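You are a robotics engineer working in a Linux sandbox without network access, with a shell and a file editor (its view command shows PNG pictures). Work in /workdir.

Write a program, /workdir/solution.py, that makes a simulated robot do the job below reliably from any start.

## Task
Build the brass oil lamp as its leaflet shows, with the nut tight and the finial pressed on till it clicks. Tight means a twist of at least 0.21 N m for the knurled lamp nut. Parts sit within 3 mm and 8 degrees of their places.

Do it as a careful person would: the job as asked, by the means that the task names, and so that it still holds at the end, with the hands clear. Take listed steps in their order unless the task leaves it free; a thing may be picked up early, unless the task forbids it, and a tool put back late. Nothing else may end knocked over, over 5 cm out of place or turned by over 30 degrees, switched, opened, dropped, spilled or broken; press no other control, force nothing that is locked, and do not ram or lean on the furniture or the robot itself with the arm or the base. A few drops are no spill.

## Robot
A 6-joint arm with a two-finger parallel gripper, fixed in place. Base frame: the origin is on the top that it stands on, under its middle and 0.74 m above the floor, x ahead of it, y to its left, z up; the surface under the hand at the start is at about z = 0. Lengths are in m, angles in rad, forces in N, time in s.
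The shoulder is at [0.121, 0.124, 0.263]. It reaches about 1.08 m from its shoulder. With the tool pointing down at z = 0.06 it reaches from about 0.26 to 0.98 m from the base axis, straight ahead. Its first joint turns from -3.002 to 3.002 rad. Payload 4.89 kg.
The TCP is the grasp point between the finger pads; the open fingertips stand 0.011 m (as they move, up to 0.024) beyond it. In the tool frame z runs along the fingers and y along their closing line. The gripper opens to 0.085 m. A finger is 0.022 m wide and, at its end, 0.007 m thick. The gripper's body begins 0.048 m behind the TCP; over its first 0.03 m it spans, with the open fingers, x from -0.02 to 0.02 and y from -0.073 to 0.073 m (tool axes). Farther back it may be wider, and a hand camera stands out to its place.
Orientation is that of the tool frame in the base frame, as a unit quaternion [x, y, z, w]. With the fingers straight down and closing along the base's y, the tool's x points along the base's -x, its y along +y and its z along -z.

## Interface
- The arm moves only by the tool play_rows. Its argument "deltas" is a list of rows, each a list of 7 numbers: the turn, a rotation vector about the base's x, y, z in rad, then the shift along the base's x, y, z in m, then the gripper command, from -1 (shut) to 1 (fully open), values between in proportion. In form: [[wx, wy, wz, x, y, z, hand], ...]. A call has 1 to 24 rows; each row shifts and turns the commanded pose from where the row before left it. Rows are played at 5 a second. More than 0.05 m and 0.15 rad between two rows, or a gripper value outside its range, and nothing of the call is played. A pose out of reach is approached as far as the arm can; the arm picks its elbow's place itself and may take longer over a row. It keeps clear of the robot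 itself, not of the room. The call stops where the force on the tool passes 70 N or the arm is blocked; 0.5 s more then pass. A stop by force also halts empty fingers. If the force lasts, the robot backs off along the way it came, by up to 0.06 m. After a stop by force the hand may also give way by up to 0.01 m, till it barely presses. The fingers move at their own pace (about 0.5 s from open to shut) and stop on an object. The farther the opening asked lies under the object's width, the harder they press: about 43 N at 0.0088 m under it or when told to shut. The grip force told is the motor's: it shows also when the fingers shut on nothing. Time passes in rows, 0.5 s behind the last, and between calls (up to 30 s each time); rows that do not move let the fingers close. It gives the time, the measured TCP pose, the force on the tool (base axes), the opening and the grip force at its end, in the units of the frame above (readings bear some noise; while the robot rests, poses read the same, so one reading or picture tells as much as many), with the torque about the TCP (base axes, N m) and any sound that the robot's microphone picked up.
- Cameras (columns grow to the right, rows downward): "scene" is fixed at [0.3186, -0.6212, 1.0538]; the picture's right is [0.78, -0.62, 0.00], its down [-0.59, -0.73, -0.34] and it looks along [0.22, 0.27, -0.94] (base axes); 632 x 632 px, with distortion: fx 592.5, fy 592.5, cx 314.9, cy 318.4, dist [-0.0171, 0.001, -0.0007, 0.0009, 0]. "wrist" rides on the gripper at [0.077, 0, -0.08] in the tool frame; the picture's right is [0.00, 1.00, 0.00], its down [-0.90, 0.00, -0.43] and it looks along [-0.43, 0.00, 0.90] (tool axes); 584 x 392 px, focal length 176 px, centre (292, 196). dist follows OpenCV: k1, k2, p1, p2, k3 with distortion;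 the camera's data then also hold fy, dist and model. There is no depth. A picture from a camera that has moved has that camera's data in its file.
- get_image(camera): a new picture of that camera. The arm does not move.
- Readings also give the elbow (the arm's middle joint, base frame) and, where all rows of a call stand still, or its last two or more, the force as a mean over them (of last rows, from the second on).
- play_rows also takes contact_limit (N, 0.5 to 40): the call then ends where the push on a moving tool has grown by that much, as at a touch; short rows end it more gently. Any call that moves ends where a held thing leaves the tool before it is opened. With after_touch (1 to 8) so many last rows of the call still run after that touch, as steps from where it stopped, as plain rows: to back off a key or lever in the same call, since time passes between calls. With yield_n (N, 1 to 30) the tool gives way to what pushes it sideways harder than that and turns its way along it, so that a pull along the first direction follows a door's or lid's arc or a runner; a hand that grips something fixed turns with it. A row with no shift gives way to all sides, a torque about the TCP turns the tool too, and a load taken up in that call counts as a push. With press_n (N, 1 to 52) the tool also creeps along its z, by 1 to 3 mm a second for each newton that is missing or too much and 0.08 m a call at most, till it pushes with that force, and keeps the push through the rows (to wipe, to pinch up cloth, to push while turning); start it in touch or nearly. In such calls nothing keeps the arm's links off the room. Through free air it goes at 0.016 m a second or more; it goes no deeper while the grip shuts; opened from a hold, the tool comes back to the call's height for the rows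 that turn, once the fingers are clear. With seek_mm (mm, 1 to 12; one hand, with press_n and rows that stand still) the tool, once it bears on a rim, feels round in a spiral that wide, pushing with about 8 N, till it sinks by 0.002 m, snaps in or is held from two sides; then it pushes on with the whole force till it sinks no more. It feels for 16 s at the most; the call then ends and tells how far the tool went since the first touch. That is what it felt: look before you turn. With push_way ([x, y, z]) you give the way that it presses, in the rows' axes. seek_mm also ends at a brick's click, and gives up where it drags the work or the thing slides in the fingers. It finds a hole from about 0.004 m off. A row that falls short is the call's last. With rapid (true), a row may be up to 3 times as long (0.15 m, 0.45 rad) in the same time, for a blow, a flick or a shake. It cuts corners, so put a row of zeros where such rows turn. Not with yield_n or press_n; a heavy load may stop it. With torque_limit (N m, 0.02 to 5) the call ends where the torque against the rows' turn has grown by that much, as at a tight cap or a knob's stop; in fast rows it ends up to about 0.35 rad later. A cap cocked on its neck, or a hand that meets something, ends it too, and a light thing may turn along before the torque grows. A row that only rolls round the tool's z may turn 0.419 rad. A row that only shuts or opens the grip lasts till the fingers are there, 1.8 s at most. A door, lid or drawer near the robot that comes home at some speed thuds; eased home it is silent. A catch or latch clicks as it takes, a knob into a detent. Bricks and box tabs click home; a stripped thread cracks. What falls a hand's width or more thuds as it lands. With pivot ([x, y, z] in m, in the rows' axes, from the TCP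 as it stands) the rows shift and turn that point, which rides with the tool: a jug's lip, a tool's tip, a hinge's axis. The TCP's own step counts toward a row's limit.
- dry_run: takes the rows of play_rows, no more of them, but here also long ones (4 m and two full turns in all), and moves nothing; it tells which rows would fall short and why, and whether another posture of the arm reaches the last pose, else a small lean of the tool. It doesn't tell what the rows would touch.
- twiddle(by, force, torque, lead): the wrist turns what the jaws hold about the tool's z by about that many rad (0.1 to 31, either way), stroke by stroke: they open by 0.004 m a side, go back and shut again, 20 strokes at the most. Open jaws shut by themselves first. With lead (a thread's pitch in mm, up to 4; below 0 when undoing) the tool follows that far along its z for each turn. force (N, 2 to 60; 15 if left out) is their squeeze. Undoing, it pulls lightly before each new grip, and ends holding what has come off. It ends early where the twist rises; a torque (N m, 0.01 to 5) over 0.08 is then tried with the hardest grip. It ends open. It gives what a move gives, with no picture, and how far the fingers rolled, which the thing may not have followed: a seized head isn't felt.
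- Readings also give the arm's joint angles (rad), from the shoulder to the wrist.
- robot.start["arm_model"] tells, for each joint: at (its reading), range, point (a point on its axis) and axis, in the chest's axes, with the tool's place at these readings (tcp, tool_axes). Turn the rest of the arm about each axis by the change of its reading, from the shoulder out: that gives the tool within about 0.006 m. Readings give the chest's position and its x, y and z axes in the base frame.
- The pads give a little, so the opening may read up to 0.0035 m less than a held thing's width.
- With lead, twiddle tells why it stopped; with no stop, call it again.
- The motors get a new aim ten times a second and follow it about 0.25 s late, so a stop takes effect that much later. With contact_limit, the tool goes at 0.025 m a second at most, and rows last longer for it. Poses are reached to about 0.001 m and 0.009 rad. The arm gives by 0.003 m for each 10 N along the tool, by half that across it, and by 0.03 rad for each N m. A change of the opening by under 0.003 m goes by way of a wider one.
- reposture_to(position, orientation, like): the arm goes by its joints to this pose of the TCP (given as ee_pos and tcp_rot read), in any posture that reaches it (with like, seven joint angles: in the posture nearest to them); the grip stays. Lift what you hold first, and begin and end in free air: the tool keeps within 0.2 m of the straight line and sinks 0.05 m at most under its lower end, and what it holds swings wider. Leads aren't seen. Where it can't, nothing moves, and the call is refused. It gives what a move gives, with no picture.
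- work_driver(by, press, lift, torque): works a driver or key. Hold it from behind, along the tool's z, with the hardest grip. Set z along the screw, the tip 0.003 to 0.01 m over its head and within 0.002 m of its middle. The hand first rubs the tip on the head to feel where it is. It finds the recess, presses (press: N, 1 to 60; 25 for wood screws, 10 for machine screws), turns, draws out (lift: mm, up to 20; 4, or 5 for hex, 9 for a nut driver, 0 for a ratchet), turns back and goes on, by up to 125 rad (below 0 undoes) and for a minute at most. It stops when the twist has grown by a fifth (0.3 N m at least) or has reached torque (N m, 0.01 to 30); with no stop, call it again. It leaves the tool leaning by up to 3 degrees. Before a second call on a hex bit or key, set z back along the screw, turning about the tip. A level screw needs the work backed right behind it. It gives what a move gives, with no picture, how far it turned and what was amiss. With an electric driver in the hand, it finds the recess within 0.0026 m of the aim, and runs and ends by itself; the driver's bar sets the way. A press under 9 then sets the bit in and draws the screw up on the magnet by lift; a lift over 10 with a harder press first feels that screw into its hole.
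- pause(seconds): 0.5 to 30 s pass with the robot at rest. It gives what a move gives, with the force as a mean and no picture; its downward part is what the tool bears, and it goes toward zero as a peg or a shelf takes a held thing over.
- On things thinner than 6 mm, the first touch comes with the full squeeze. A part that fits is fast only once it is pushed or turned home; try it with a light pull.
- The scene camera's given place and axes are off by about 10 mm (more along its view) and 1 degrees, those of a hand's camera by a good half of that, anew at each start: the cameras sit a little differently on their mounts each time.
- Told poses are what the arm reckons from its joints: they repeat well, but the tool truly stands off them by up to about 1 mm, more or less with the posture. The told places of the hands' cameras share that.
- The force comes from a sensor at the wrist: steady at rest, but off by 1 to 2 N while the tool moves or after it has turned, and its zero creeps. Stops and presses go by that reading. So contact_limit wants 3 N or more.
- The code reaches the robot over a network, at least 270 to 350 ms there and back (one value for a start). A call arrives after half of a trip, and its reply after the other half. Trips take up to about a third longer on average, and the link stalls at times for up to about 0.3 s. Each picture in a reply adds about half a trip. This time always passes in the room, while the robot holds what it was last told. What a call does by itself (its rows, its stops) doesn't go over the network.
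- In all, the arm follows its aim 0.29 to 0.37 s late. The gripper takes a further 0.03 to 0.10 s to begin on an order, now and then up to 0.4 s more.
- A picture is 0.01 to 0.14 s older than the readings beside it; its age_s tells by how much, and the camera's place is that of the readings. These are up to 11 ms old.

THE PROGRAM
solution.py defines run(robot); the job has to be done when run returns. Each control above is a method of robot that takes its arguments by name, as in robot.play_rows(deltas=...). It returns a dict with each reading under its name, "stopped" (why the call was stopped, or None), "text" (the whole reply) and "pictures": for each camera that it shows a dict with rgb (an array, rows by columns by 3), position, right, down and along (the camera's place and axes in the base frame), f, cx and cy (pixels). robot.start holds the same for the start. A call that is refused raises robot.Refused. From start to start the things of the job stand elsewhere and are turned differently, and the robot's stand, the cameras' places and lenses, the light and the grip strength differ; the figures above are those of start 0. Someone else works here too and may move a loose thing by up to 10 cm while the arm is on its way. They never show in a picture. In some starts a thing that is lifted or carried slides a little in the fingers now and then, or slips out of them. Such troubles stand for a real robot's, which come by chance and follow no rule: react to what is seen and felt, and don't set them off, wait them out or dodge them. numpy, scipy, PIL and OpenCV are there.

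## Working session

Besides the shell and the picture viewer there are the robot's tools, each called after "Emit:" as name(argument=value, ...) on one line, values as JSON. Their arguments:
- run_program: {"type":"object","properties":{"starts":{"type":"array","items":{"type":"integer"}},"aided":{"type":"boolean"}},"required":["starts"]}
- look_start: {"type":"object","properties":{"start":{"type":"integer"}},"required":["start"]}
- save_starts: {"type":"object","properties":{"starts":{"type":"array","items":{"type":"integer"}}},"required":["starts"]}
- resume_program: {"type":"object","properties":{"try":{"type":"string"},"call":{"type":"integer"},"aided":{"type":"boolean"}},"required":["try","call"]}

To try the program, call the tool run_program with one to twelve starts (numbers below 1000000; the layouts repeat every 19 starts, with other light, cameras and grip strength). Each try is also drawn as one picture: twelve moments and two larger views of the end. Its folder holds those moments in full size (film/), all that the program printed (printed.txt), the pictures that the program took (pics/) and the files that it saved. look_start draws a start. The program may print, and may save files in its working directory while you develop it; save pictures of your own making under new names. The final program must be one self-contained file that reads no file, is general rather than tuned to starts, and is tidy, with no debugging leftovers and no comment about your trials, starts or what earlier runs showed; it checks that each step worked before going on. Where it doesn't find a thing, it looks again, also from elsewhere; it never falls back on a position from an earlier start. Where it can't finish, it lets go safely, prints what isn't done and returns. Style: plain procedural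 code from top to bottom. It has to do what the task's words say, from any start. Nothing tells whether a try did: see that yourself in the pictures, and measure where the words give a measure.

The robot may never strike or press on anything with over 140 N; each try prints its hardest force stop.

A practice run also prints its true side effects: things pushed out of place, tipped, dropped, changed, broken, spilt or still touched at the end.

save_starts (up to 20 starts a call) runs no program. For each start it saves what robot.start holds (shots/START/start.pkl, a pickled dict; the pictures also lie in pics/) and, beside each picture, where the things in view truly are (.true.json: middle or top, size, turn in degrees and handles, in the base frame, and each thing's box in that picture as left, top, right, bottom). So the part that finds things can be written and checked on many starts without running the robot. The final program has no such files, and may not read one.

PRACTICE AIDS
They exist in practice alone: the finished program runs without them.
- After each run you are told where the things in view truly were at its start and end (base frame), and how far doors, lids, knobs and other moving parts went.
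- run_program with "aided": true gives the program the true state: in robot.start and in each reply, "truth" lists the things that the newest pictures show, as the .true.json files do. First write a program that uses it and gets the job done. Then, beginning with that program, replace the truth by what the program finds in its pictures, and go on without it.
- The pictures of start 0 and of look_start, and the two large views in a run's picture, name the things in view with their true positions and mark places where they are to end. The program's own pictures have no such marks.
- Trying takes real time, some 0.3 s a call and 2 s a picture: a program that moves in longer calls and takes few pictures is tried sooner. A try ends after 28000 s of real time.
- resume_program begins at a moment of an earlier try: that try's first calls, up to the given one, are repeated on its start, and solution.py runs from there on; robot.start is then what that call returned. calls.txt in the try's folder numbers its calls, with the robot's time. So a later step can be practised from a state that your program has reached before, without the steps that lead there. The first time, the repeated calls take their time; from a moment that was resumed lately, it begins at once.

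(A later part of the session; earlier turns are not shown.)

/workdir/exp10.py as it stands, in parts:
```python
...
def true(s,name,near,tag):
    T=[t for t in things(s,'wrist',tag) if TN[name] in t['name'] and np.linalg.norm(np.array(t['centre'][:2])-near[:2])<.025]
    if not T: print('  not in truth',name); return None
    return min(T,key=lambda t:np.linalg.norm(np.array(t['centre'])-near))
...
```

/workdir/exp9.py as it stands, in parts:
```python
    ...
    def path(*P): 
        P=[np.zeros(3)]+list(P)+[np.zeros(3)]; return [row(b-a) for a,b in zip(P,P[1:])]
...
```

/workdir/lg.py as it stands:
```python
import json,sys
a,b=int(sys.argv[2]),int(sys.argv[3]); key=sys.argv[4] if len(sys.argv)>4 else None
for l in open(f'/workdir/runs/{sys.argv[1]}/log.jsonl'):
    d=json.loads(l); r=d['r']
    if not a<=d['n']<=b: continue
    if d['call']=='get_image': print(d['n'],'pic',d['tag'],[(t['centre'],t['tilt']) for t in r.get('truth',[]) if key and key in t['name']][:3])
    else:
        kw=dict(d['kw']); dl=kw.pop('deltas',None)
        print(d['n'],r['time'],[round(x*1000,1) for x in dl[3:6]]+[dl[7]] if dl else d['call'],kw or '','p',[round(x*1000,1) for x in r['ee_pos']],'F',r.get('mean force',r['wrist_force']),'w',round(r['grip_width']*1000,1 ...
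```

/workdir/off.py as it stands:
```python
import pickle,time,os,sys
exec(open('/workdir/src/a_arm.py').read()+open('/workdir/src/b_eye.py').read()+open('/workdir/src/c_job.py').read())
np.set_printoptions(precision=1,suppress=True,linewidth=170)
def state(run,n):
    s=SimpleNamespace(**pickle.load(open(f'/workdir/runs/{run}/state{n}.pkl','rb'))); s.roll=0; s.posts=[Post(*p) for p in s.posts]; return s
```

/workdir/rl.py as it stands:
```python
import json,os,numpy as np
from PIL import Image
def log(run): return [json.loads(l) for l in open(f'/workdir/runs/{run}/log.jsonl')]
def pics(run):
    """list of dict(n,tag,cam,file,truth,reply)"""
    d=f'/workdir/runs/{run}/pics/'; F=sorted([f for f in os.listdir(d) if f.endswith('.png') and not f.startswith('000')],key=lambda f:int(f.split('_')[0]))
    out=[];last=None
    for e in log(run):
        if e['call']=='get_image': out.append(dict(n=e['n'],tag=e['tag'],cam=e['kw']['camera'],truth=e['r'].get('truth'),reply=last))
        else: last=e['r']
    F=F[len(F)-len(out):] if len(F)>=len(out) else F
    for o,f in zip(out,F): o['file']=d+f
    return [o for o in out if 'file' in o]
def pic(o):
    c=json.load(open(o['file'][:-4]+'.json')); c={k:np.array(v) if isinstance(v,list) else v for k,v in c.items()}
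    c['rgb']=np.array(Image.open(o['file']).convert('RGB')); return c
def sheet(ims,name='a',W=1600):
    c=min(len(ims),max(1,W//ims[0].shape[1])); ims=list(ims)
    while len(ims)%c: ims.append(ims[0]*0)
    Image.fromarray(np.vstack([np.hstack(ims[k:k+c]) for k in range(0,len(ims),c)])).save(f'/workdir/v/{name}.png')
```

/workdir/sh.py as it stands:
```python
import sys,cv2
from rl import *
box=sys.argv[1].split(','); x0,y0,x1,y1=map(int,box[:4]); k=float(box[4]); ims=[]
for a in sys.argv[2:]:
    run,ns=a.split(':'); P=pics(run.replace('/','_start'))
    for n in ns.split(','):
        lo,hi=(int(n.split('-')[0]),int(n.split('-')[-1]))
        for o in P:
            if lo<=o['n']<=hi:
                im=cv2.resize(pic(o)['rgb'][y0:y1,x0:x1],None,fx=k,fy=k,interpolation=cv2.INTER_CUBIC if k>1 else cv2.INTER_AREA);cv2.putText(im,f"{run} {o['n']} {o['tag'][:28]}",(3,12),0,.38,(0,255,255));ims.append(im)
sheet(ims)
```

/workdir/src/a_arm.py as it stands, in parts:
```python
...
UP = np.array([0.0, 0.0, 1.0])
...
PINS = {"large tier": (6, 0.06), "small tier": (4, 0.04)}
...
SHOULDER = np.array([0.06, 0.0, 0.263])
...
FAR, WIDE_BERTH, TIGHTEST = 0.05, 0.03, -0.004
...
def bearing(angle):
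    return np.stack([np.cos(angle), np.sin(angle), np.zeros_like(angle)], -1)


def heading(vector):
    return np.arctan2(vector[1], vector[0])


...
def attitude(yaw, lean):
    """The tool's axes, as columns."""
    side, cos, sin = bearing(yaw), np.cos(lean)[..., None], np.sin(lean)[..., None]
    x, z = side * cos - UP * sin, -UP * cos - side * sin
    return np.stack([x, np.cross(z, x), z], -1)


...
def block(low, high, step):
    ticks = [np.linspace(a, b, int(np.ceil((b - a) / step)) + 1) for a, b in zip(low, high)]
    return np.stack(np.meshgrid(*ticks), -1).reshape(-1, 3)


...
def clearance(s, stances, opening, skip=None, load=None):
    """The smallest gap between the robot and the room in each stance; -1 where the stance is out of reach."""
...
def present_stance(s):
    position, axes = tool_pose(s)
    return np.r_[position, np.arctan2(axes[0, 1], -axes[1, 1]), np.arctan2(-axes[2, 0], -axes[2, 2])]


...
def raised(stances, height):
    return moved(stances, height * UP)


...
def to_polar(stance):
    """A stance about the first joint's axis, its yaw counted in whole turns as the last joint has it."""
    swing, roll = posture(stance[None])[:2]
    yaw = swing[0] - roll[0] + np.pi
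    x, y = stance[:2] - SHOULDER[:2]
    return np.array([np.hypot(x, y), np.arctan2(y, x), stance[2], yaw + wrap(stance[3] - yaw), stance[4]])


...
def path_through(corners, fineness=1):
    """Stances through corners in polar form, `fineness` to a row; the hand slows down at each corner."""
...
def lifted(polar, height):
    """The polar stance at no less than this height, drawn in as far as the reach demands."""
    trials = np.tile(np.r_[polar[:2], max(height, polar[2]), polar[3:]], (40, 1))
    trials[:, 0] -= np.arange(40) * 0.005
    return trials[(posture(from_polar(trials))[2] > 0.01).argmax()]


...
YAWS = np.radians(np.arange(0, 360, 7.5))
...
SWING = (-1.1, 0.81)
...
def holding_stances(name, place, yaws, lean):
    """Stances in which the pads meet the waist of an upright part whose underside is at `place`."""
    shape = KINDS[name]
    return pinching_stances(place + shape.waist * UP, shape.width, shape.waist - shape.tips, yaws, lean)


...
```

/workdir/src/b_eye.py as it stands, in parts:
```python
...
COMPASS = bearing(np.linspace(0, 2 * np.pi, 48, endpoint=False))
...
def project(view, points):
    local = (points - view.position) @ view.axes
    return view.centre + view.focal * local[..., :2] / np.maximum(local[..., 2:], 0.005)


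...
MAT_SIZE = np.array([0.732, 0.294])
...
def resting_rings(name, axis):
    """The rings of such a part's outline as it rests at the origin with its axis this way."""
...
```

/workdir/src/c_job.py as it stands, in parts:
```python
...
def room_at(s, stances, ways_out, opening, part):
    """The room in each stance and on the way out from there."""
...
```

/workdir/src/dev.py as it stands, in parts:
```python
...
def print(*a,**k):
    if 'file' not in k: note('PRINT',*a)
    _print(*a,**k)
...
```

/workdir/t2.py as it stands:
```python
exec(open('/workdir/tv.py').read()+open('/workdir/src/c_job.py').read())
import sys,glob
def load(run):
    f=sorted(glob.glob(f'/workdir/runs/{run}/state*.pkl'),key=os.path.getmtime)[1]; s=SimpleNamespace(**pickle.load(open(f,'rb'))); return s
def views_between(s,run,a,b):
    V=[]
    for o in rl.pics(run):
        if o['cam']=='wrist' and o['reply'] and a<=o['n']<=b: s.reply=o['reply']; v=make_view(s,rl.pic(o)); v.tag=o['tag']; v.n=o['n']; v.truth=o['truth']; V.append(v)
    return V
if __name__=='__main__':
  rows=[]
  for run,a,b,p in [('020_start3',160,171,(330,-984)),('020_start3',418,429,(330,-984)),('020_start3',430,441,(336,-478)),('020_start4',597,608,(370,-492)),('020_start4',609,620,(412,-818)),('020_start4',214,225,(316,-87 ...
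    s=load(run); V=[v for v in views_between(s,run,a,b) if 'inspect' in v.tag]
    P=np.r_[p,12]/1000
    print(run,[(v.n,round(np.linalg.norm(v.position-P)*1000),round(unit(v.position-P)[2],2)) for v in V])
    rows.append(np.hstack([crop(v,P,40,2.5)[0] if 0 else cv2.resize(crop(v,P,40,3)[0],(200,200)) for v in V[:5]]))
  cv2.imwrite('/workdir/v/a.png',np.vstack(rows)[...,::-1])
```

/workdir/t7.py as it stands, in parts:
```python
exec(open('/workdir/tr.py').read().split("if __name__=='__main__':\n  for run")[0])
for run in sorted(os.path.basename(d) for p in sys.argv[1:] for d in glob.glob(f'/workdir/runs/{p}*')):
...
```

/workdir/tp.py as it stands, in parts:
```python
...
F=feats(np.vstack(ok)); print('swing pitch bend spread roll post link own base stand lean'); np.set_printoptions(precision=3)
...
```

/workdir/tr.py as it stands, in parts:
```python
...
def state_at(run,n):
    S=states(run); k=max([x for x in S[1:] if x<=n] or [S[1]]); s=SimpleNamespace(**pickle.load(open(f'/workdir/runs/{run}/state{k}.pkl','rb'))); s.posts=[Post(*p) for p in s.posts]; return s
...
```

View /workdir/v/a.png

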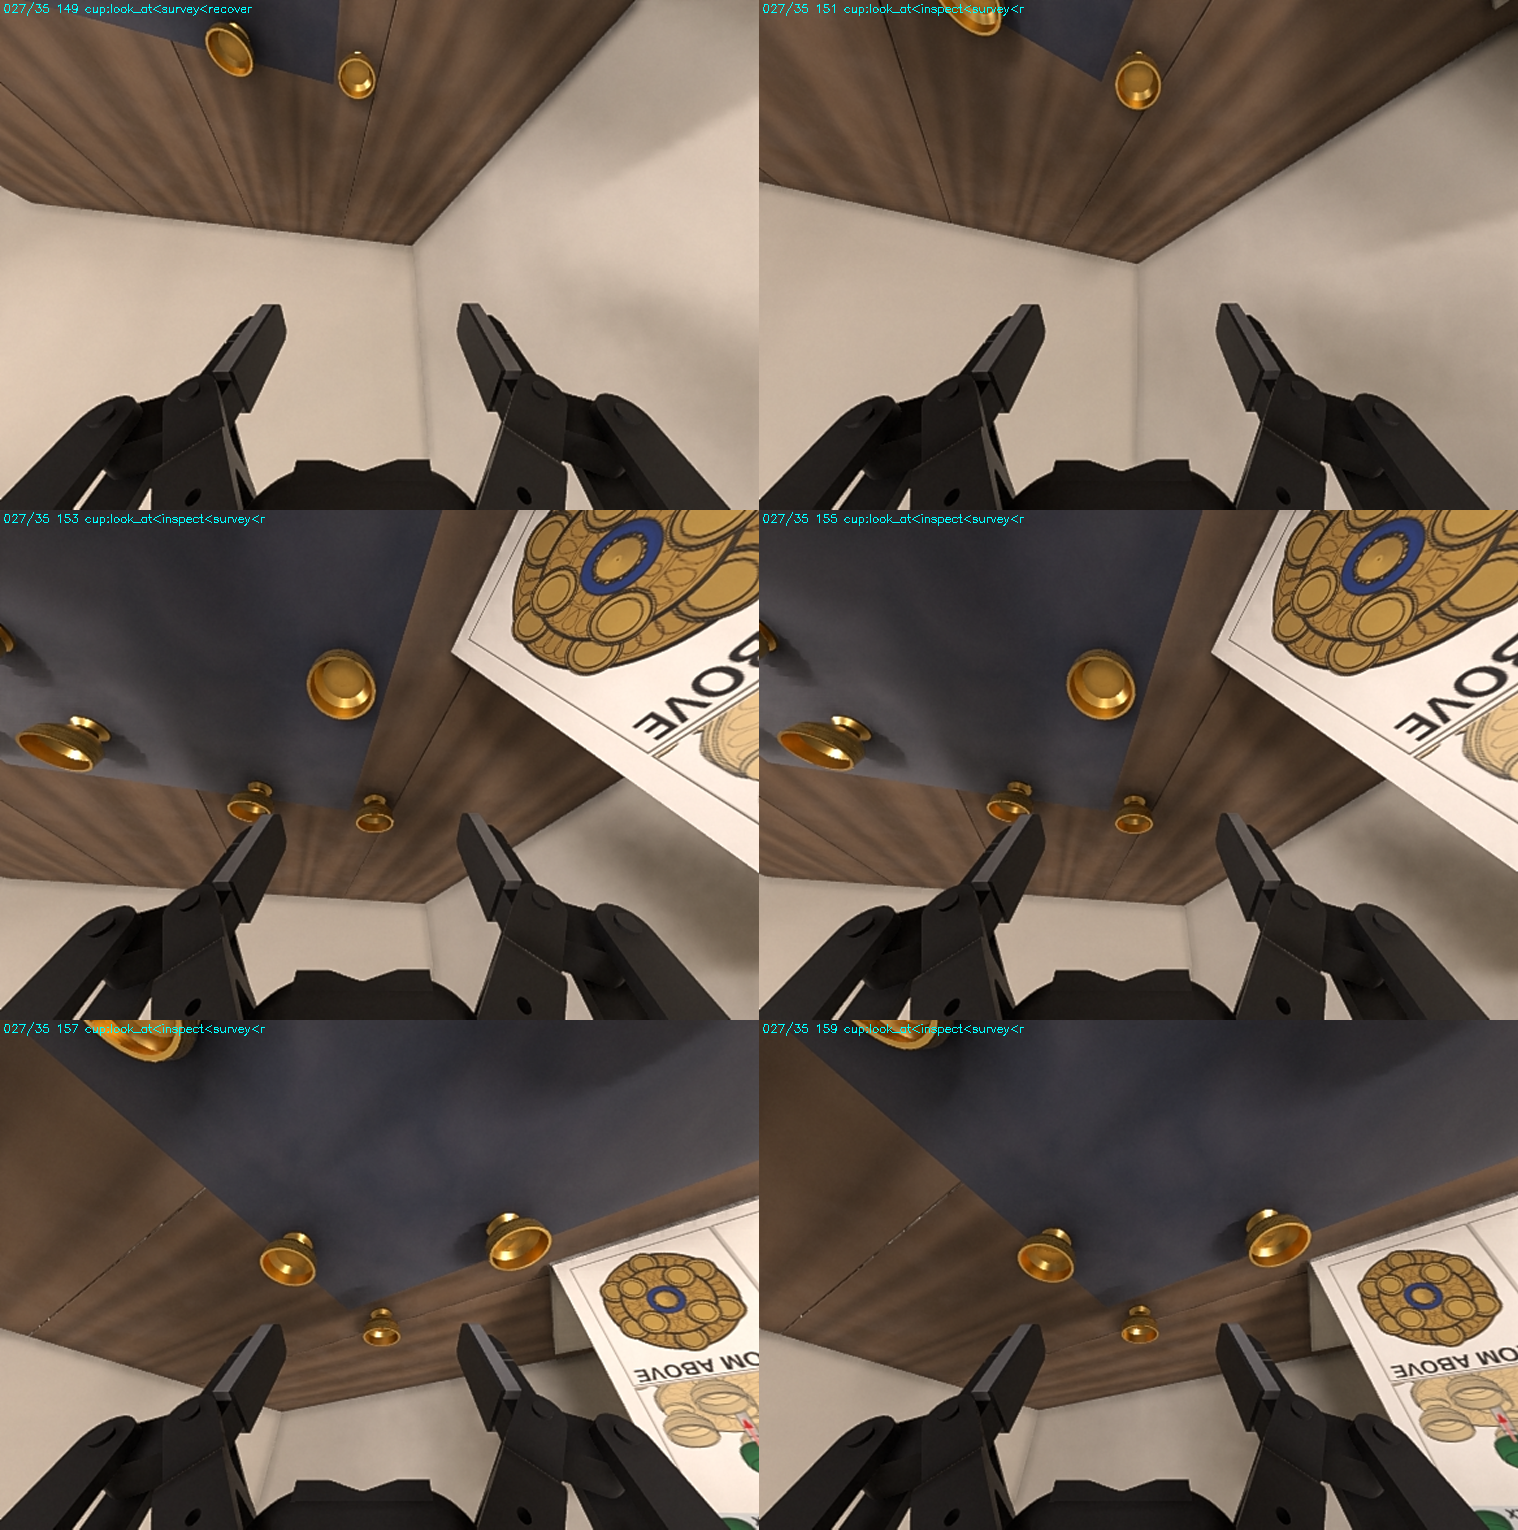

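```bash
cd /workdir && cat > t8.py <<'E'
exec(open('/workdir/off.py').read())
import copy
def breakdown(s,st,opening,skip,load=None):
    out={}
    def w(**k):
        t=copy.copy(s); t.parts=[];t.posts=[];t.solids=[];t.rod=None
        for a,b in k.items(): setattr(t,a,b)
        return round(float(clearance(t,st[None],opening,skip,load)[0]*1000),1)
    base=w(); out['base']=base
    for i,so in enumerate(s.solids): out[f'solid{i}']=w(solids=[so])
    out['rod']=w(rod=s.rod)
    for i,p in enumerate(s.parts): out[f'{p.kind}{i}']=w(parts=[p])
    return {k:v for k,v in out.items() if k=='base' or v<min(base,15)}
if __name__=='__main__':
  for run,n,xy in (('027_start35',132,(1.044,-.375)),('027_start33',568,(1.036,-.2336)),('027_start33',225,(.98,-.257))):
    s=state(run,n); part=min([p for p in s.parts if p.kind=='cup'],key=lambda p:np.linalg.norm(p.place[:2]-xy))
    print(run,n,'mat frame',s.mat_axes[:2]@(part.place-s.mat_middle)*1000,'j1',s.mat_axes[:2]@(SHOULDER-s.mat_middle)*1000,'rod',s.mat_axes[:2]@(s.rod-s.mat_middle)*1000)
    for lean in np.radians([24,30,36,42,50,56,63,70,-30,-40,-50,-57,-63,-70,-80]):
        st=holding_stances('cup',part.place,YAWS,lean); g=clearance(s,st,.051,part); k=g.argmax()
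        if g[k]>-1: print('  lean %d yaw %d'%(np.degrees(lean),np.degrees(st[k,3])),'n reach',(g>-1).sum(),breakdown(s,st[k],.051,part))
E
python t8.py
```

```text
027_start35 132 mat frame [333.3 181.8] j1 [-618.1 -273.7] rod [ 88.4 -30.9]
  lean 42 yaw 180 n reach 6 {'base': 5.2, 'rod': -43.4, 'large tier20': 4.6}
  lean 50 yaw 187 n reach 8 {'base': 7.8, 'rod': -32.4, 'large baluster19': -2.7, 'large tier20': -27.7}
  lean 56 yaw 135 n reach 8 {'base': -1.6, 'solid1': -9.5, 'rod': -41.8, 'large baluster19': -26.4, 'large tier20': -49.1}
  lean 63 yaw 150 n reach 6 {'base': -19.6, 'rod': -45.8, 'foot0': -23.7, 'collar18': -36.0, 'large baluster19': -54.2, 'large tier20': -75.7}
  lean 70 yaw 150 n reach 4 {'base': -54.6, 'foot0': -58.0, 'collar18': -59.5, 'large baluster19': -60.0, 'large tier20': -55.7}
  lean -40 yaw 352 n reach 2 {'base': 9.6, 'rod': -52.0}
  lean -50 yaw 7 n reach 5 {'base': 7.8, 'rod': -32.4, 'large baluster19': -2.7, 'large tier20': -27.7}
  lean -57 yaw 315 n reach 4 {'base': 1.3, 'solid1': -12.3, 'rod': -40.8, 'collar18': -0.9, 'large baluster19': -30.5, 'large tier20': -53.8}
  lean -63 yaw 352 n reach 2 {'base': -17.0, 'rod': -66.0, 'foot0': -43.0, 'collar18': -43.4, 'large baluster19': -72.1, 'large tier20': -77.6}
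  lean -70 yaw 352 n reach 1 {'base': -53.0, 'rod': -64.8, 'foot0': -71.9, 'collar18': -76.2, 'large baluster19': -79.8, 'large tier20': -59.8}
027_start33 568 mat frame [285.2 284.2] j1 [-561.6 -272.2] rod [  25.1 -100.1]
  lean 24 yaw 187 n reach 6 {'base': 6.4, 'solid1': -8.7}
  lean 29 yaw 202 n reach 10 {'base': 15.4, 'solid1': -7.5, 'rod': 9.5}
  lean 36 yaw 210 n reach 12 {'base': 20.8, 'solid1': -4.0, 'rod': -6.7}
  lean 42 yaw 202 n reach 14 {'base': 30.0, 'solid1': -12.0, 'rod': -5.7}
  lean 50 yaw 195 n reach 14 {'base': 12.0, 'solid1': -20.3, 'rod': -19.5, 'large tier3': 9.1, 'cup20': -6.1}
  lean 56 yaw 195 n reach 13 {'base': -1.6, 'solid1': -22.2, 'rod': -33.2, 'large tier3': -18.3, 'cup20': -29.6}
  lean 63 yaw 217 n reach 13 {'base': -17.1, 'rod': -25.7}
  lean 70 yaw 210 n reach 11 {'base': -35.3, 'large tier3': -52.1}
  lean -29 yaw 22 n reach 7 {'base': 15.4, 'solid1': -7.5, 'rod': 9.5}
  lean -40 yaw 29 n reach 9 {'base': 39.5, 'solid1': -5.0, 'rod': -11.0}
  lean -50 yaw 14 n reach 11 {'base': 48.0, 'solid1': -20.3, 'rod': -19.5, 'large tier3': 9.1, 'cup20': -6.1}
  lean -57 yaw 37 n reach 10 {'base': 27.5, 'solid1': 1.4, 'rod': -34.2, 'large tier3': 6.6, 'cup20': 13.9}
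  lean -63 yaw 37 n reach 9 {'base': 14.7, 'solid1': 1.2, 'rod': -25.7, 'large tier3': -14.1, 'cup11': 4.8, 'cup13': 14.3, 'finial17': -3.4, 'cup20': 8.2}
  lean -70 yaw 29 n reach 6 {'base': -35.3, 'large tier3': -52.1}
027_start33 225 mat frame [259.1 218.6] j1 [-561.6 -272.2] rod [ 24.9 -99.7]
  lean 24 yaw 232 n reach 19 {'base': 9.4, 'solid1': -0.6}
  lean 29 yaw 232 n reach 19 {'base': 27.2, 'solid1': -0.1}
  lean 36 yaw 232 n reach 19 {'base': 42.0, 'solid1': 0.5}
  lean 42 yaw 232 n reach 19 {'base': 30.0, 'solid1': 1.1, 'cup1': 2.0}
  lean 50 yaw 217 n reach 19 {'base': 12.0, 'solid1': -4.1, 'rod': 9.0, 'cup1': -4.9}
  lean 56 yaw 217 n reach 19 {'base': -1.6, 'solid1': -4.1, 'cup1': -14.5}
  lean 63 yaw 225 n reach 19 {'base': -17.1, 'cup1': -17.4}
  lean 70 yaw 225 n reach 18 {'base': -32.3}
  lean -29 yaw 52 n reach 16 {'base': 27.2, 'solid1': -0.1}
  lean -40 yaw 52 n reach 16 {'base': 48.0, 'solid1': 0.9}
  lean -50 yaw 52 n reach 16 {'base': 48.0, 'solid1': 2.0}
  lean -57 yaw 52 n reach 16 {'base': 36.3, 'solid1': 3.6, 'cup1': 8.3}
  lean -63 yaw 45 n reach 15 {'base': 25.2, 'solid1': 0.0, 'cup1': -2.8, 'large tier19': 3.4}
  lean -70 yaw 52 n reach 13 {'base': 12.2, 'solid1': 4.2, 'cup1': -11.2}
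  lean -80 yaw 52 n reach 6 {'base': -6.3, 'cup1': -18.6}
```

```bash
cd /workdir && cat > lay.py <<'E'
exec(open('/workdir/off.py').read())
import glob,re
def states(run): return sorted(int(re.findall(r'state(\d+)',f)[0]) for f in glob.glob(f'/workdir/runs/{run}/state*.pkl'))
def layouts():
    L={}
    for d in sorted(glob.glob('/workdir/runs/0[12][0-9]_start*')):
        run=os.path.basename(d); k=int(run.split('start')[1])%19
        if run[:3] in('017','020','025','027') or run[:3]>'027':
            S=states(run)
            if len(S)>1 and S[0]<10:
                s=state(run,S[1]); s.run=run
                for p in s.parts:
                    if not hasattr(p,'axis'): p.axis=UP
                L[k]=s
    return L
if __name__=='__main__':
  L=layouts(); im=np.full((900,1500,3),255,np.uint8)
  def px(u): return (int(750+u[0]*1000),int(400-u[1]*1000))
  cv2.rectangle(im,px(-MAT_SIZE/2),px(MAT_SIZE/2),(200,200,200),1)
  for k in sorted(L):
    s=L[k]; f=lambda p:s.mat_axes[:2]@(p-s.mat_middle)
    R=sorted([np.linalg.norm((p.place-SHOULDER)[:2]) for p in s.parts if p.loose])[::-1]
    print(k,s.run,'j1',f(SHOULDER)*1000,'rod',f(s.rod)*1000,'rod r %.2f'%np.linalg.norm((s.rod-SHOULDER)[:2]),'far',np.array(R[:4])*1000,'hand',np.linalg.det(s.mat_axes).round())
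    cv2.circle(im,px(f(SHOULDER)),4,(0,0,0),-1); cv2.circle(im,px(f(s.rod)),6,(0,0,255),-1)
    for p in s.parts:
        if p.loose: cv2.circle(im,px(f(p.place)),int(3+3*(p.kind in PINS)),(255,0,0) if p.kind=='cup' else (0,150,0),-1)
  cv2.imwrite('v/a.png',im[50:800,50:1350])
E
python lay.py
```

```text
0 027_start38 j1 [-568.5 -257.4] rod [  9.4 -47.3] rod r 0.61 far [976.4 971.9 967.3 875.4] hand 1.0
1 020_start1 j1 [-561.6 -272.2] rod [ 37.6 -64.3] rod r 0.63 far [1056.9 1042.   981.5  888.3] hand 1.0
3 020_start3 j1 [-516. -240.] rod [  5.  -48.5] rod r 0.56 far [981.6 929.9 897.1 863.7] hand 1.0
4 020_start4 j1 [-564. -240.] rod [  18.5 -102.7] rod r 0.60 far [991.9 980.2 952.4 943.9] hand 1.0
5 025_start24 j1 [-561.6 -272.2] rod [  58.2 -238.8] rod r 0.62 far [1028.8 1025.2  924.9  861.8] hand 1.0
6 020_start6 j1 [-561.6 -272.2] rod [  45.6 -149.6] rod r 0.62 far [1030.9  982.4  973.2  860.5] hand 1.0
7 025_start26 j1 [-473.3 -245.1] rod [  6.1 -63.6] rod r 0.51 far [971.6 953.8 891.5 855.4] hand 1.0
8 025_start27 j1 [-612. -240.] rod [ 23.2 -56.7] rod r 0.66 far [985.4 947.  921.  845.8] hand 1.0
9 027_start28 j1 [-508. -240.] rod [ 11.  -45.1] rod r 0.55 far [970.1 960.4 893.3 864.2] hand 1.0
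10 025_start29 j1 [-561.6 -272.2] rod [ 10.3 -48.1] rod r 0.61 far [1024.6  971.8  937.3  881.9] hand 1.0
11 025_start30 j1 [-466.7 -342.2] rod [  12.4 -242.5] rod r 0.49 far [999.8 978.1 974.3 864.2] hand 1.0
12 027_start31 j1 [-564. -240.] rod [  52.5 -170.8] rod r 0.62 far [1023.5 1007.6  967.4  914.5] hand 1.0
13 025_start32 j1 [-574.2 -251.7] rod [ 57.1 -17.8] rod r 0.67 far [988.7 967.2 901.1 897. ] hand 1.0
14 027_start33 j1 [-561.6 -272.2] rod [  24.9 -100. ] rod r 0.61 far [1009.3  956.2  952.   909.5] hand 1.0
15 027_start34 j1 [-561.6 -272.2] rod [ 15.5 -76.6] rod r 0.61 far [1032.3 1028.   979.5  973.9] hand 1.0
16 027_start35 j1 [-618.1 -273.7] rod [ 87.8 -30.9] rod r 0.75 far [1054.8 1021.   947.1  938. ] hand 1.0
17 027_start36 j1 [-465.3 -275.3] rod [  -8.  -199.3] rod r 0.46 far [958.  931.9 888.  871.9] hand 1.0
```

View /workdir/v/a.png

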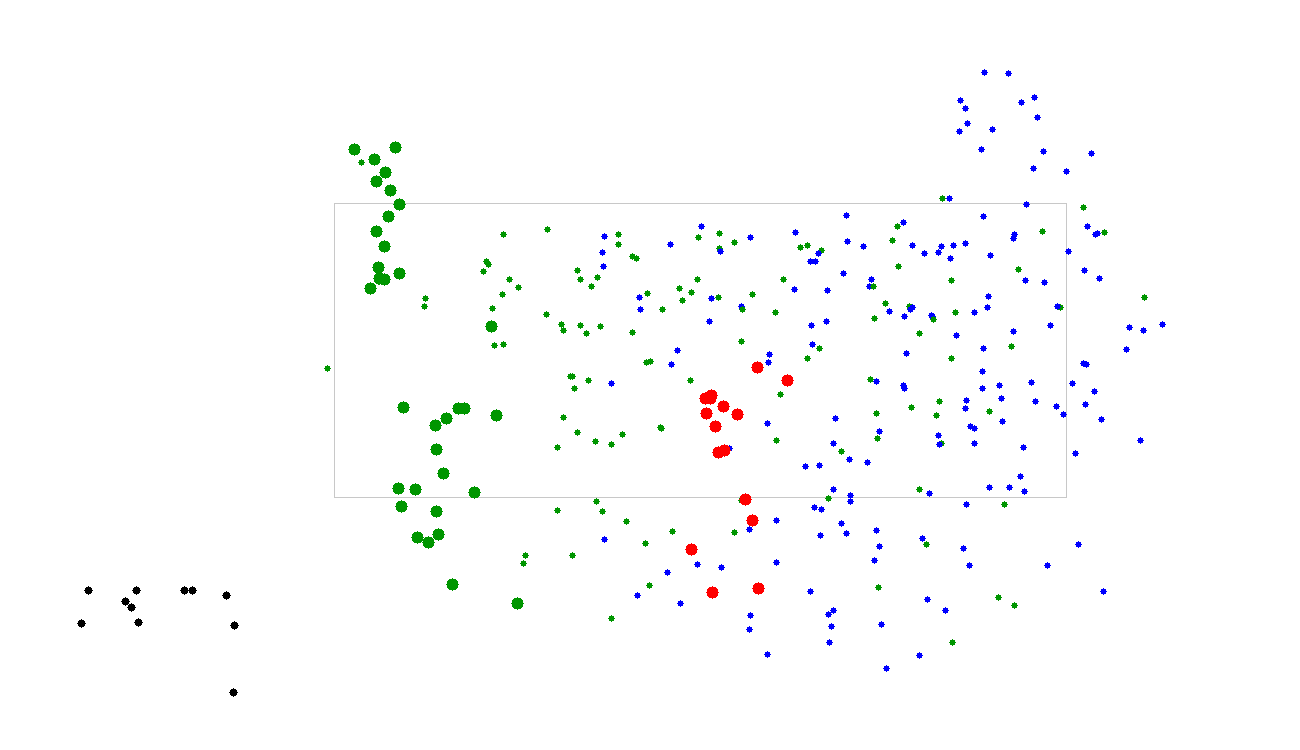

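```bash
cd /workdir && cat > mc.py <<'E'
exec(open('/workdir/lay.py').read().split("if __name__")[0])
import copy
L=layouts(); rng=np.random.default_rng(0)
pool=np.array([s.mat_axes[:2]@(p.place-s.mat_middle) for s in L.values() for p in s.parts if p.loose and p.kind not in PINS])
_post=posture
SL=[0]
def posture(st):
    r=_post(st); return r[:4]+(r[4]-SL[0],)
def best(s,place,yaws,leans):
    part=SimpleNamespace(kind='cup',place=place,axis=UP,loose=True)
    st=np.vstack([holding_stances('cup',place,yaws,l) for l in leans]); st=st[_post(st)[2]>0]
    if not len(st): return -1
    g=clearance(s,st,.045); o=np.argsort(-g)[:30]; st=st[o]
    return max(room_at(s,st,w,.045,None).max() for w in (UP,-attitude(st[:,3],st[:,4])[...,2]))
coarse=(YAWS,np.arange(*SWING,.1)); fine=(np.radians(np.arange(0,360,3)),np.arange(-1.1,.9,.04))
res=[]
for k,s0 in L.items():
    s=copy.copy(s0); s.posts=[]; s.parts=[p for p in s0.parts if p.kind=='foot']+[SimpleNamespace(kind='large tier',place=s0.rod+.072*UP,axis=UP,loose=False)]
    bare=copy.copy(s); bare.parts=[]; bare.rod=None
    P=s.mat_middle+pool@s.mat_axes[:2]; r=np.linalg.norm((P-SHOULDER)[:,:2],axis=1); P=P[(r>.9)&(r<1.06)]; P=P[rng.permutation(len(P))[:14]]
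    a=rng.uniform(0,6.28,len(P)); M=P+bearing(a)*rng.uniform(.05,.1,len(P))[:,None]
    for moved_,Q in ((0,P),(1,M)):
      for p in Q:
        SL[0]=0; row=[best(s,p,*coarse)]
        if row[0]<.001:
            row.append(best(s,p,*fine)); SL[0]=.008; row.append(best(s,p,*fine)); SL[0]=0; row.append(best(bare,p,*coarse)); SL[0]=.008; row.append(best(bare,p,*fine))
            print(k,moved_,s.mat_axes[:2]@(p-s.mat_middle)*1000,'r %.3f'%np.linalg.norm((p-SHOULDER)[:2]),np.array(row)*1000,flush=True)
        else: row*=5
        res.append([moved_]+row)
res=np.array(res)
for m in (0,1): print(m,(res[:,0]==m).sum(),(res[res[:,0]==m,1:]<TIGHTEST).sum(0),(res[res[:,0]==m,1:]<0).sum(0))
E
time python mc.py
```

```text
1 1 [486.5   2.9] r 1.084 [-1000 -1000 -1000 -1000 -1000]
1 1 [203.6 207. ] r 0.903 [-20.6 -20.6 -20.6 -20.6 -20.6]
3 1 [535.7   1.3] r 1.079 [-1000 -1000 -1000 -1000 -1000]
3 1 [426.4 268.4] r 1.071 [-24.  -15.6  -7.6   8.2  10. ]
3 1 [384.6 325.8] r 1.064 [-33.8 -32.7 -24.7  -4.5   4.8]
3 1 [357.  320.9] r 1.038 [-0.2  0.6  8.6 21.2 22.1]
4 0 [392. 197.] r 1.051 [-7.9 -6.4  1.6 31.5 36.4]
4 0 [259.1 218.6] r 0.942 [-21.5 -21.6 -21.6 -21.5 -21.6]
4 0 [337.5 232.1] r 1.018 [-4.8 -2.   5.4  4.4  6.3]
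4 1 [507.4 -20.3] r 1.094 [-1000 -1000 -1000 -1000 -1000]
4 1 [423.9 247. ] r 1.101 [-1000 -1000 -1000 -1000 -1000]
4 1 [175.3 178.6] r 0.850 [-29.4 -28.7 -27.4 -27.6 -26.1]
4 1 [230.7 264. ] r 0.941 [-53.2 -53.2 -53.2 -53.2 -53.2]
4 1 [346.3 306.6] r 1.062 [-28.9 -26.8 -18.8 -28.9 -18.8]
6 0 [308.5 276.8] r 1.029 [-1.6  1.9  1.9  3.1  3.3]
6 1 [460.6 106.9] r 1.090 [-1000 -1000 -1000 -1000 -1000]
6 1 [496.  -36.4] r 1.084 [-1000 -1000 -1000 -1000 -1000]
6 1 [278.8 309. ] r 1.022 [-18.2 -16.2 -16.2 -18.2 -16.2]
6 1 [382.6 234.8] r 1.072 [-6.8  3.9  4.1  6.6  8.6]
6 1 [415.9 212.9] r 1.091 [-1000 -1000 -1000 -1000 -1000]
5 1 [388.7 229.5] r 1.075 [-1000.     2.     2. -1000.     2.]
5 1 [350.9 328.7] r 1.093 [-1000 -1000 -1000 -1000 -1000]
5 1 [357.3 313. ] r 1.089 [-1000 -1000 -1000 -1000 -1000]
7 0 [285.  277.6] r 0.921 [-15.4 -13.  -13.  -15.4 -13. ]
7 1 [285.9 332.1] r 0.954 [-18.8 -20.8 -20.8 -18.8 -20.8]
7 1 [201.8 236.8] r 0.829 [-43.7 -43.1 -43.1 -43.7 -43.1]
8 0 [259.1 218.6] r 0.984 [-27.6 -27.5 -27.4 -27.5 -27.2]
8 0 [292.2 220.1] r 1.014 [-10.   -3.4  -2.7  -8.   -2.7]
8 1 [464.   48.5] r 1.114 [-1000 -1000 -1000 -1000 -1000]
8 1 [416.9  91.6] r 1.081 [-1000 -1000 -1000 -1000 -1000]
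9 1 [406.  300.4] r 1.062 [-18.1 -14.1  -6.1  11.8  21.1]
10 1 [279.3 368.6] r 1.057 [-55.4 -50.4 -42.4 -55.4 -42.4]
10 1 [333.6 322.1] r 1.074 [-1000.    -48.9   -40.9 -1000.    -40.9]
10 1 [454.6  96.5] r 1.081 [-1000 -1000 -1000 -1000 -1000]
10 1 [195.5 172.7] r 0.878 [-10.1  -9.8  -9.8 -10.1  -9.8]
10 1 [220.5 171.8] r 0.899 [-2.7 -2.  -2.  -2.7 -2. ]
11 1 [472.1 175.3] r 1.072 [-5.   3.1  5.9  6.   7.2]
11 1 [500.  128.1] r 1.075 [-1000.    -27.3   -19.3 -1000.      1.2]
13 1 [262.1 227.6] r 0.964 [-5.7 -4.3 -4.3 -5.7 -4.3]
13 1 [438.4 208.5] r 1.112 [-1000 -1000 -1000 -1000 -1000]
12 0 [260.1 249.3] r 0.958 [-30.2 -28.3 -28.  -30.2 -28. ]
12 0 [285.  277.6] r 0.994 [-26.6 -23.6 -23.6 -26.6 -23.6]
12 0 [308.5 276.8] r 1.014 [-12.3 -10.5 -10.5 -12.3 -10.5]
12 1 [332. 298.] r 1.045 [-6.6 -6.5 -6.5 -6.6 -6.5]
12 1 [235.1 311.6] r 0.971 [-55.9 -53.9 -53.9 -55.9 -53.9]
12 1 [272.4 334.1] r 1.014 [-47.  -44.1 -41.5 -47.  -41.5]
14 1 [261.6 315.3] r 1.011 [-20.8 -18.8 -18.8 -20.8 -12.2]
14 1 [460.1 131.7] r 1.099 [-1000 -1000 -1000 -1000 -1000]
14 1 [383.6 236.3] r 1.073 [-54.1 -40.9 -32.9   1.9   4.2]
15 0 [285.  277.6] r 1.009 [-2.7  2.8  2.9 -0.4  3.1]
15 1 [350.7 265.4] r 1.059 [-11.6 -12.9  -6.5  18.6  26.7]
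15 1 [468.8 110.5] r 1.099 [-1000 -1000 -1000 -1000 -1000]
15 1 [332.1 256.7] r 1.038 [-0.1  0.6  8.6 24.2 27. ]
16 0 [265.9 241.5] r 1.023 [-18.4 -17.1 -11.   12.3  12.7]
16 0 [285.  277.6] r 1.058 [-31.2 -30.7 -28.5   0.2   2.1]
16 0 [267.4 226.4] r 1.017 [-13.8 -12.1  -9.3  22.1  22.1]
16 1 [240.9 182.8] r 0.973 [-0.1  1.4  5.9 29.1 29.1]
16 1 [330.4 206.7] r 1.063 [-54.5 -47.4 -39.4  21.1  24.7]
16 1 [178.9 242.5] r 0.950 [-31.3 -30.1 -30.1 -31.3 -30.1]
16 1 [418.1 -30.4] r 1.064 [-0.8  5.8  7.5 17.2 21.5]
16 1 [ 479.  -222.5] r 1.098 [-1000 -1000 -1000 -1000 -1000]
16 1 [433.6  42.2] r 1.098 [-1000 -1000 -1000 -1000 -1000]
0 0 [260.1 249.3] r 0.971 [-1.   0.5  0.5 -1.   0.5]
0 1 [501.  -23.6] r 1.095 [-1000 -1000 -1000 -1000 -1000]
0 1 [176.  253.3] r 0.903 [-52.5 -52.  -51.4 -52.5 -51.4]
0 1 [465.6  67.2] r 1.084 [-1000 -1000 -1000 -1000 -1000]
0 238 [12 10  9  7  6] [15 12 10  9  7]
1 238 [46 43 43 39 36] [51 44 44 40 37]
real	1m11.540s
user	1m1.645s
sys	0m7.691s
```

```bash
cd /workdir && cat > t9.py <<'E'
exec(open('/workdir/lay.py').read().split("if __name__")[0])
import json
L=layouts()
for k,s in sorted(L.items()):
    T=None; F=None
    for l in open(f'runs/{s.run}/log.jsonl'):
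        d=json.loads(l)
        for t in d['r'].get('truth') or []:
            if t['name']=='lamp leaflet': T=t
            if t['name']=='lamp foot': F=t
        if T and F and d['n']>60: break
    if not T: print(k,'none'); continue
    P=s.screens[0]; c=P.mean(0); N,O=s.solids[1]
    n=-N[0]; along=N[1]; e=np.array(T['centre'])-c+(s.rod-np.array(F['centre']))*[1,1,0]
    print(k,'along %.1f normal %.1f'%(e@along*1000,e@n*1000),'yaw %.1f'%((np.degrees(heading(along))-T['yaw']+90)%180-90),T['size'] if k<2 else '')
E
python t9.py; python lg.py 027_start28 129 140 | cut -c1-200
cat > t10.py <<'E'
exec(open('/workdir/t8.py').read().split("if __name__")[0])
s=state('027_start28',113); part=[p for p in s.parts if p.kind=='large tier'][0]
import json
for l in open('runs/027_start28/log.jsonl'):
    d=json.loads(l)
    if d['n']==138: s.reply=d['r']
st=present_stance(s); print(st[:3]*1000,np.degrees(st[3:]),to_polar(st))
part.place=np.array([.2008,-.24268,0]); hold=holding_stances('large tier',part.place,np.radians([337.5]),np.radians(36))[0]
axes=attitude(hold[3],hold[4]); rings=resting_rings(part.kind,UP); s.grip=axes.T@(part.place-hold[:3])*[1,0,1]
load=s.grip+rings[:,::2].reshape(-1,3)@axes
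for up in (0,.02,.04,.06,.08): print(up,breakdown(s,raised(hold,up),.024,part,load),posture(raised(hold,up)[None])[1:3])
print(breakdown(s,st,.024,part,load))
s.held=part; s.load=load
goal=raised(hold,.06); start,end=to_polar(st),to_polar(goal); print(start,end)
for h in (.19,.26,.32,.4):
    path=path_through([start,lifted(start,h),lifted(end,h),end],3); g=clearance(s,path,.024,part,load); k=g.argmin(); print(h,g.min()*1000,k,len(path),breakdown(s,path[k],.024,part,load),posture(path[k][None])[:3])
E
python t10.py
```

```text
0 none
1 none
3 none
4 none
5 none
6 none
7 none
8 none
9 none
10 none
11 none
12 none
13 none
14 none
15 none
16 none
17 none
129 309.9 [0.0, 0.0, 0.0, 2]  p [208.0, -245.9, 31.6] F [0.54, -0.28, 0.36] w 24.0  
130 pic large tier:pick<bring<stack []
131 312.0 [0.0, 0.0, 80.0, 3]  p [207.2, -245.0, 111.6] F [-0.6, 0.3, -6.0] w 24.0  
132 318.0 [46.7, -266.1, 208.4, 24]  p [254.9, -511.8, 320.1] F [2.7, -1.6, -2.6] w 24.0  
133 319.8 [0.0, 0.0, -57.9, 4]  p [254.7, -511.7, 261.7] F [3.2, -2.2, -2.2] w 24.0  
134 322.3 [0.0, 0.0, -15.6, 8] {'contact_limit': 6} p [254.6, -512.1, 245.8] F [-0.3, 0.4, -2.8] w 24.0  
135 323.9 [-0.7, 1.0, -9.7, 3]  p [253.9, -511.0, 236.5] F [-0.4, 0.1, -1.8] w 24.0  
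136 325.4 [0.0, 0.0, 0.0, 3]  p [253.9, -511.0, 236.5] F [-0.47, -0.52, -1.7] w 24.0  
137 pic large tier:check_grip<thread<stack []
138 328.3 [0.0, 0.0, 34.0, 2] {'contact_limit': 10} p [254.0, -510.5, 270.1] F [0.2, 0.0, -3.7] w 24.0  
139 331.9 [0.0, 0.0, 0.4, 1] {'contact_limit': 10} p [254.1, -510.7, 270.1] F [0.1, 0.3, -2.5] w 24.0  
140 335.7 [0.0, 0.0, 0.4, 1] {'contact_limit': 10} p [254.0, -511.0, 271.1] F [0.0, 0.2, -2.9] w 24.0  
[ 254.  -510.5  270.1] [97.8 36.1] [ 0.5 -1.2  0.3  1.7  0.6]
0 {'base': 32.5, 'solid0': -16.0} (array([2.5]), array([0.1]))
0.02 {'base': 48.0, 'solid0': -33.5} (array([2.5]), array([0.1]))
0.04 {'base': 48.0, 'solid0': -33.5} (array([2.5]), array([0.1]))
0.06 {'base': 48.0, 'solid0': -33.5} (array([2.5]), array([0.1]))
0.08 {'base': 48.0, 'solid0': -33.1} (array([2.5]), array([0.1]))
{'base': 48.0}
[ 0.5 -1.2  0.3  1.7  0.6] [ 0.3 -1.   0.1 -0.4  0.6]
0.19 -33.523231744766235 56 59 {'base': 48.0, 'solid0': -33.5} (array([-1.2]), array([2.5]), array([0.1]))
0.26 -33.523231744766235 61 64 {'base': 48.0, 'solid0': -33.5} (array([-1.2]), array([2.5]), array([0.1]))
0.32 -33.523231744766235 71 74 {'base': 48.0, 'solid0': -33.5} (array([-1.2]), array([2.5]), array([0.1]))
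0.4 -33.523231744766235 83 86 {'base': 48.0, 'solid0': -33.5} (array([-1.2]), array([2.5]), array([0.1]))
```

```bash
cd /workdir && python sh.py 0,0,584,392,1.3 027/28:5-7,115,117,130,137; grep -h "large tier" runs/025_start28/notes.txt | head; python lg.py 025_start28 168 176 | cut -c1-160; python - <<'E'
import json,glob
for f in sorted(glob.glob('/workdir/shots/*/pics/000_scene.true.json'))[:2]:
    T=json.load(open(f)); T=T if isinstance(T,list) else T.get('things',T)
    print(f,[t['name'] for t in T])
E
```

```text
110 == large tier t 263.4 cpu 34
110 plan large tier [200.79, -243.93] room 5.57 lean 36.0 yaws [337.5, 97.5]
117 PRINT large tier: the fingers did not close on the large tier
147   pose large tier [239.5, -204.5] [0.0, 0.0] 1.42
154 plan large tier [239.5, -204.5] room 5.57 lean 36.0 yaws [7.5, 30.0]
168 pic large tier:locate<pick<bring<stack []
169 415.3 [0.0, 0.1, -44.9, 2] {'contact_limit': 6} p [245.1, -202.3, 32.0] F [0.2, -0.7, -0.4] w 40.4  
170 416.9 [0.0, 0.0, 0.0, 2]  p [245.2, -202.3, 32.0] F [-0.03, -0.53, -0.08] w 27.6  
171 418.4 [0.0, 0.0, 0.0, 2]  p [245.3, -202.2, 32.1] F [0.1, -0.84, 0.58] w 26.0  
172 pic large tier:pick<bring<stack []
173 420.6 [0.0, 0.0, 80.0, 3]  p [245.1, -202.2, 112.1] F [-0.1, -0.4, -3.6] w 26.0  
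174 425.7 [16.1, -313.0, 150.5, 20]  p [262.1, -515.2, 262.1] F [0.4, -0.6, -3.1] w 26.0  
175 428.2 [0.0, 0.0, -15.5, 8] {'contact_limit': 6} p [261.9, -515.3, 247.1] F [-0.3, -0.1, -2.6] w 26.0  
176 429.8 [-0.7, 0.1, -10.5, 3]  p [260.2, -514.9, 236.9] F [-0.1, -0.1, -3.0] w 26.0  
/workdir/shots/0/pics/000_scene.true.json ['lamp foot', 'wide brass collar', 'large baluster', 'large lamp tier', 'oil cup', 'oil cup', 'oil cup', 'oil cup', 'oil cup', 'oil cup', 'red enamel bead', 'small baluster', 'small lamp tier', 'oil cup', 'oil cup', 'oil cup']
/workdir/shots/1/pics/000_scene.true.json ['lamp foot', 'wide brass collar', 'large baluster', 'large lamp tier', 'oil cup', 'oil cup', 'oil cup', 'oil cup', 'oil cup', 'oil cup', 'red enamel bead', 'small baluster', 'small lamp tier', 'oil cup', 'oil cup', 'oil cup']
```

View /workdir/v/a.png

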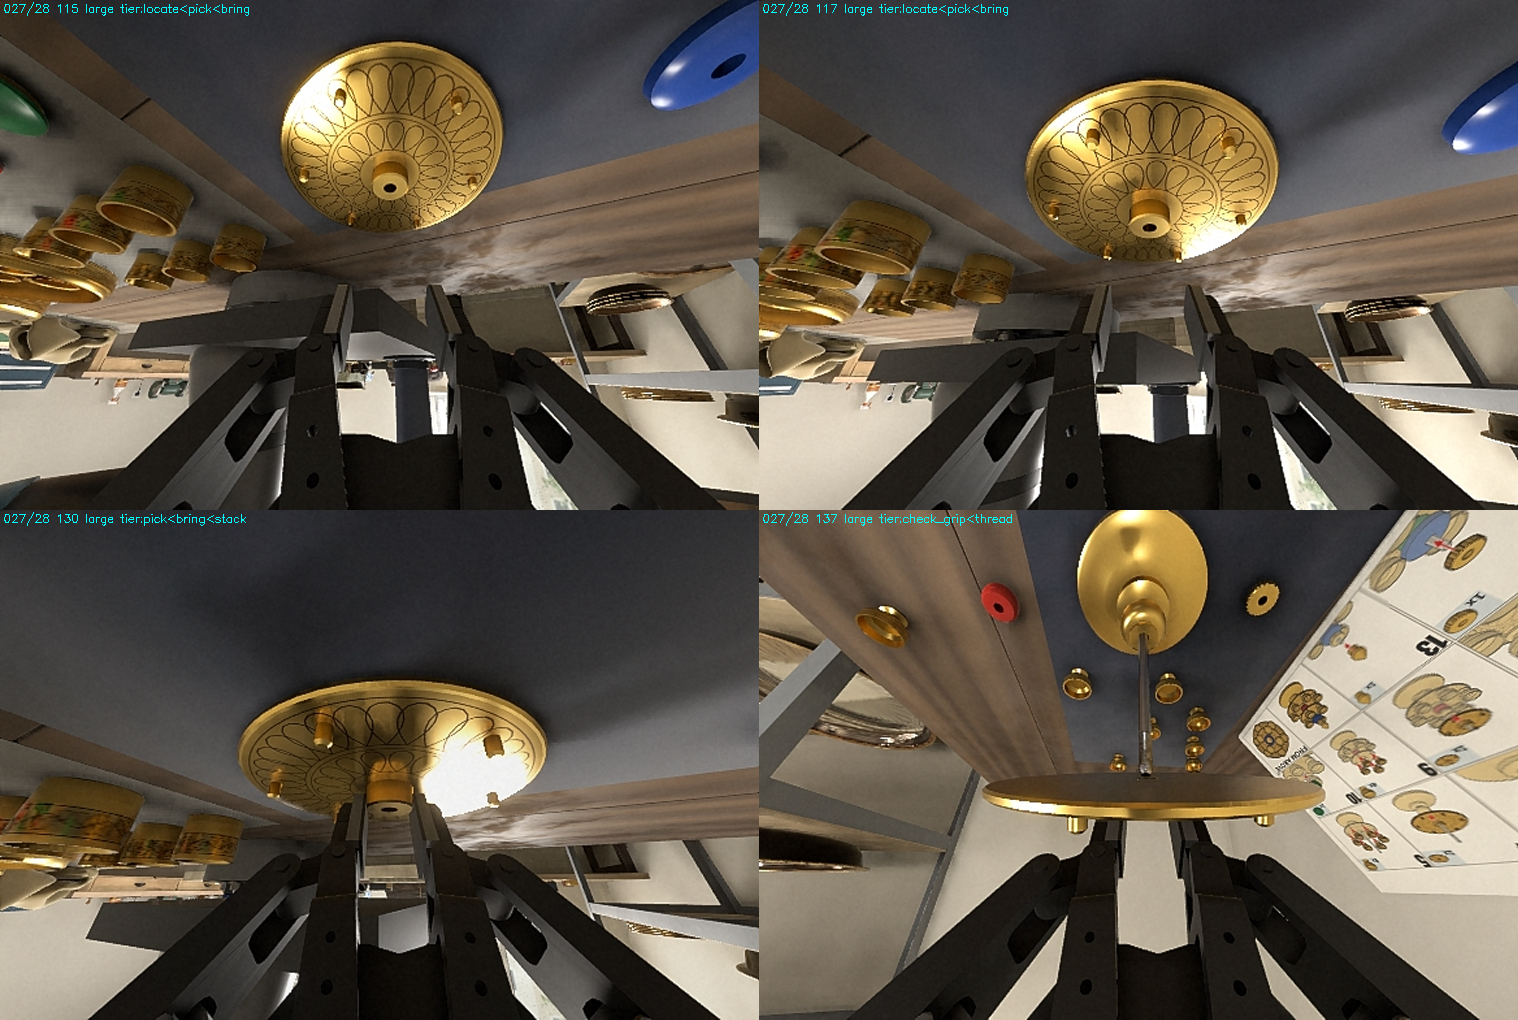

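```bash
cd /workdir && python - <<'E'
exec(open('/workdir/tr.py').read().split("if __name__=='__main__':\n  for run")[0])
ims=[]
run='027_start28'; s=state_at(run,120)
V=views_between(s,run,0,130)
def edges_of(lo,hi):
    c=block(lo,hi,10); P=[]
    for a in c:
        for b in c:
            if (a!=b).sum()==1: P.append(a+np.linspace(0,1,25)[:,None]*(b-a))
    return np.vstack(P)
E_=edges_of((-.12,-.225,.07),(.165,.135,.105))
for v in V:
    if v.n not in (3,115,117) and not (v.n<12): continue
    im=cv2.resize(v.rgb.clip(0,255).astype(np.uint8),None,fx=1.35,fy=1.35,interpolation=cv2.INTER_CUBIC)
    for P,c in ((E_,(255,0,0)),(.09*COMPASS,(0,255,0))):
        P=P[(P-v.position)@v.axes[:,2]>.02]
        for q in project(v,P): cv2.circle(im,tuple(int(x) for x in (q+.5)*1.35),1,c,-1)
    ims.append(im)
rl.sheet([ims[0],ims[1],ims[-2],ims[-1]])
E
```

```text
(no output)
```

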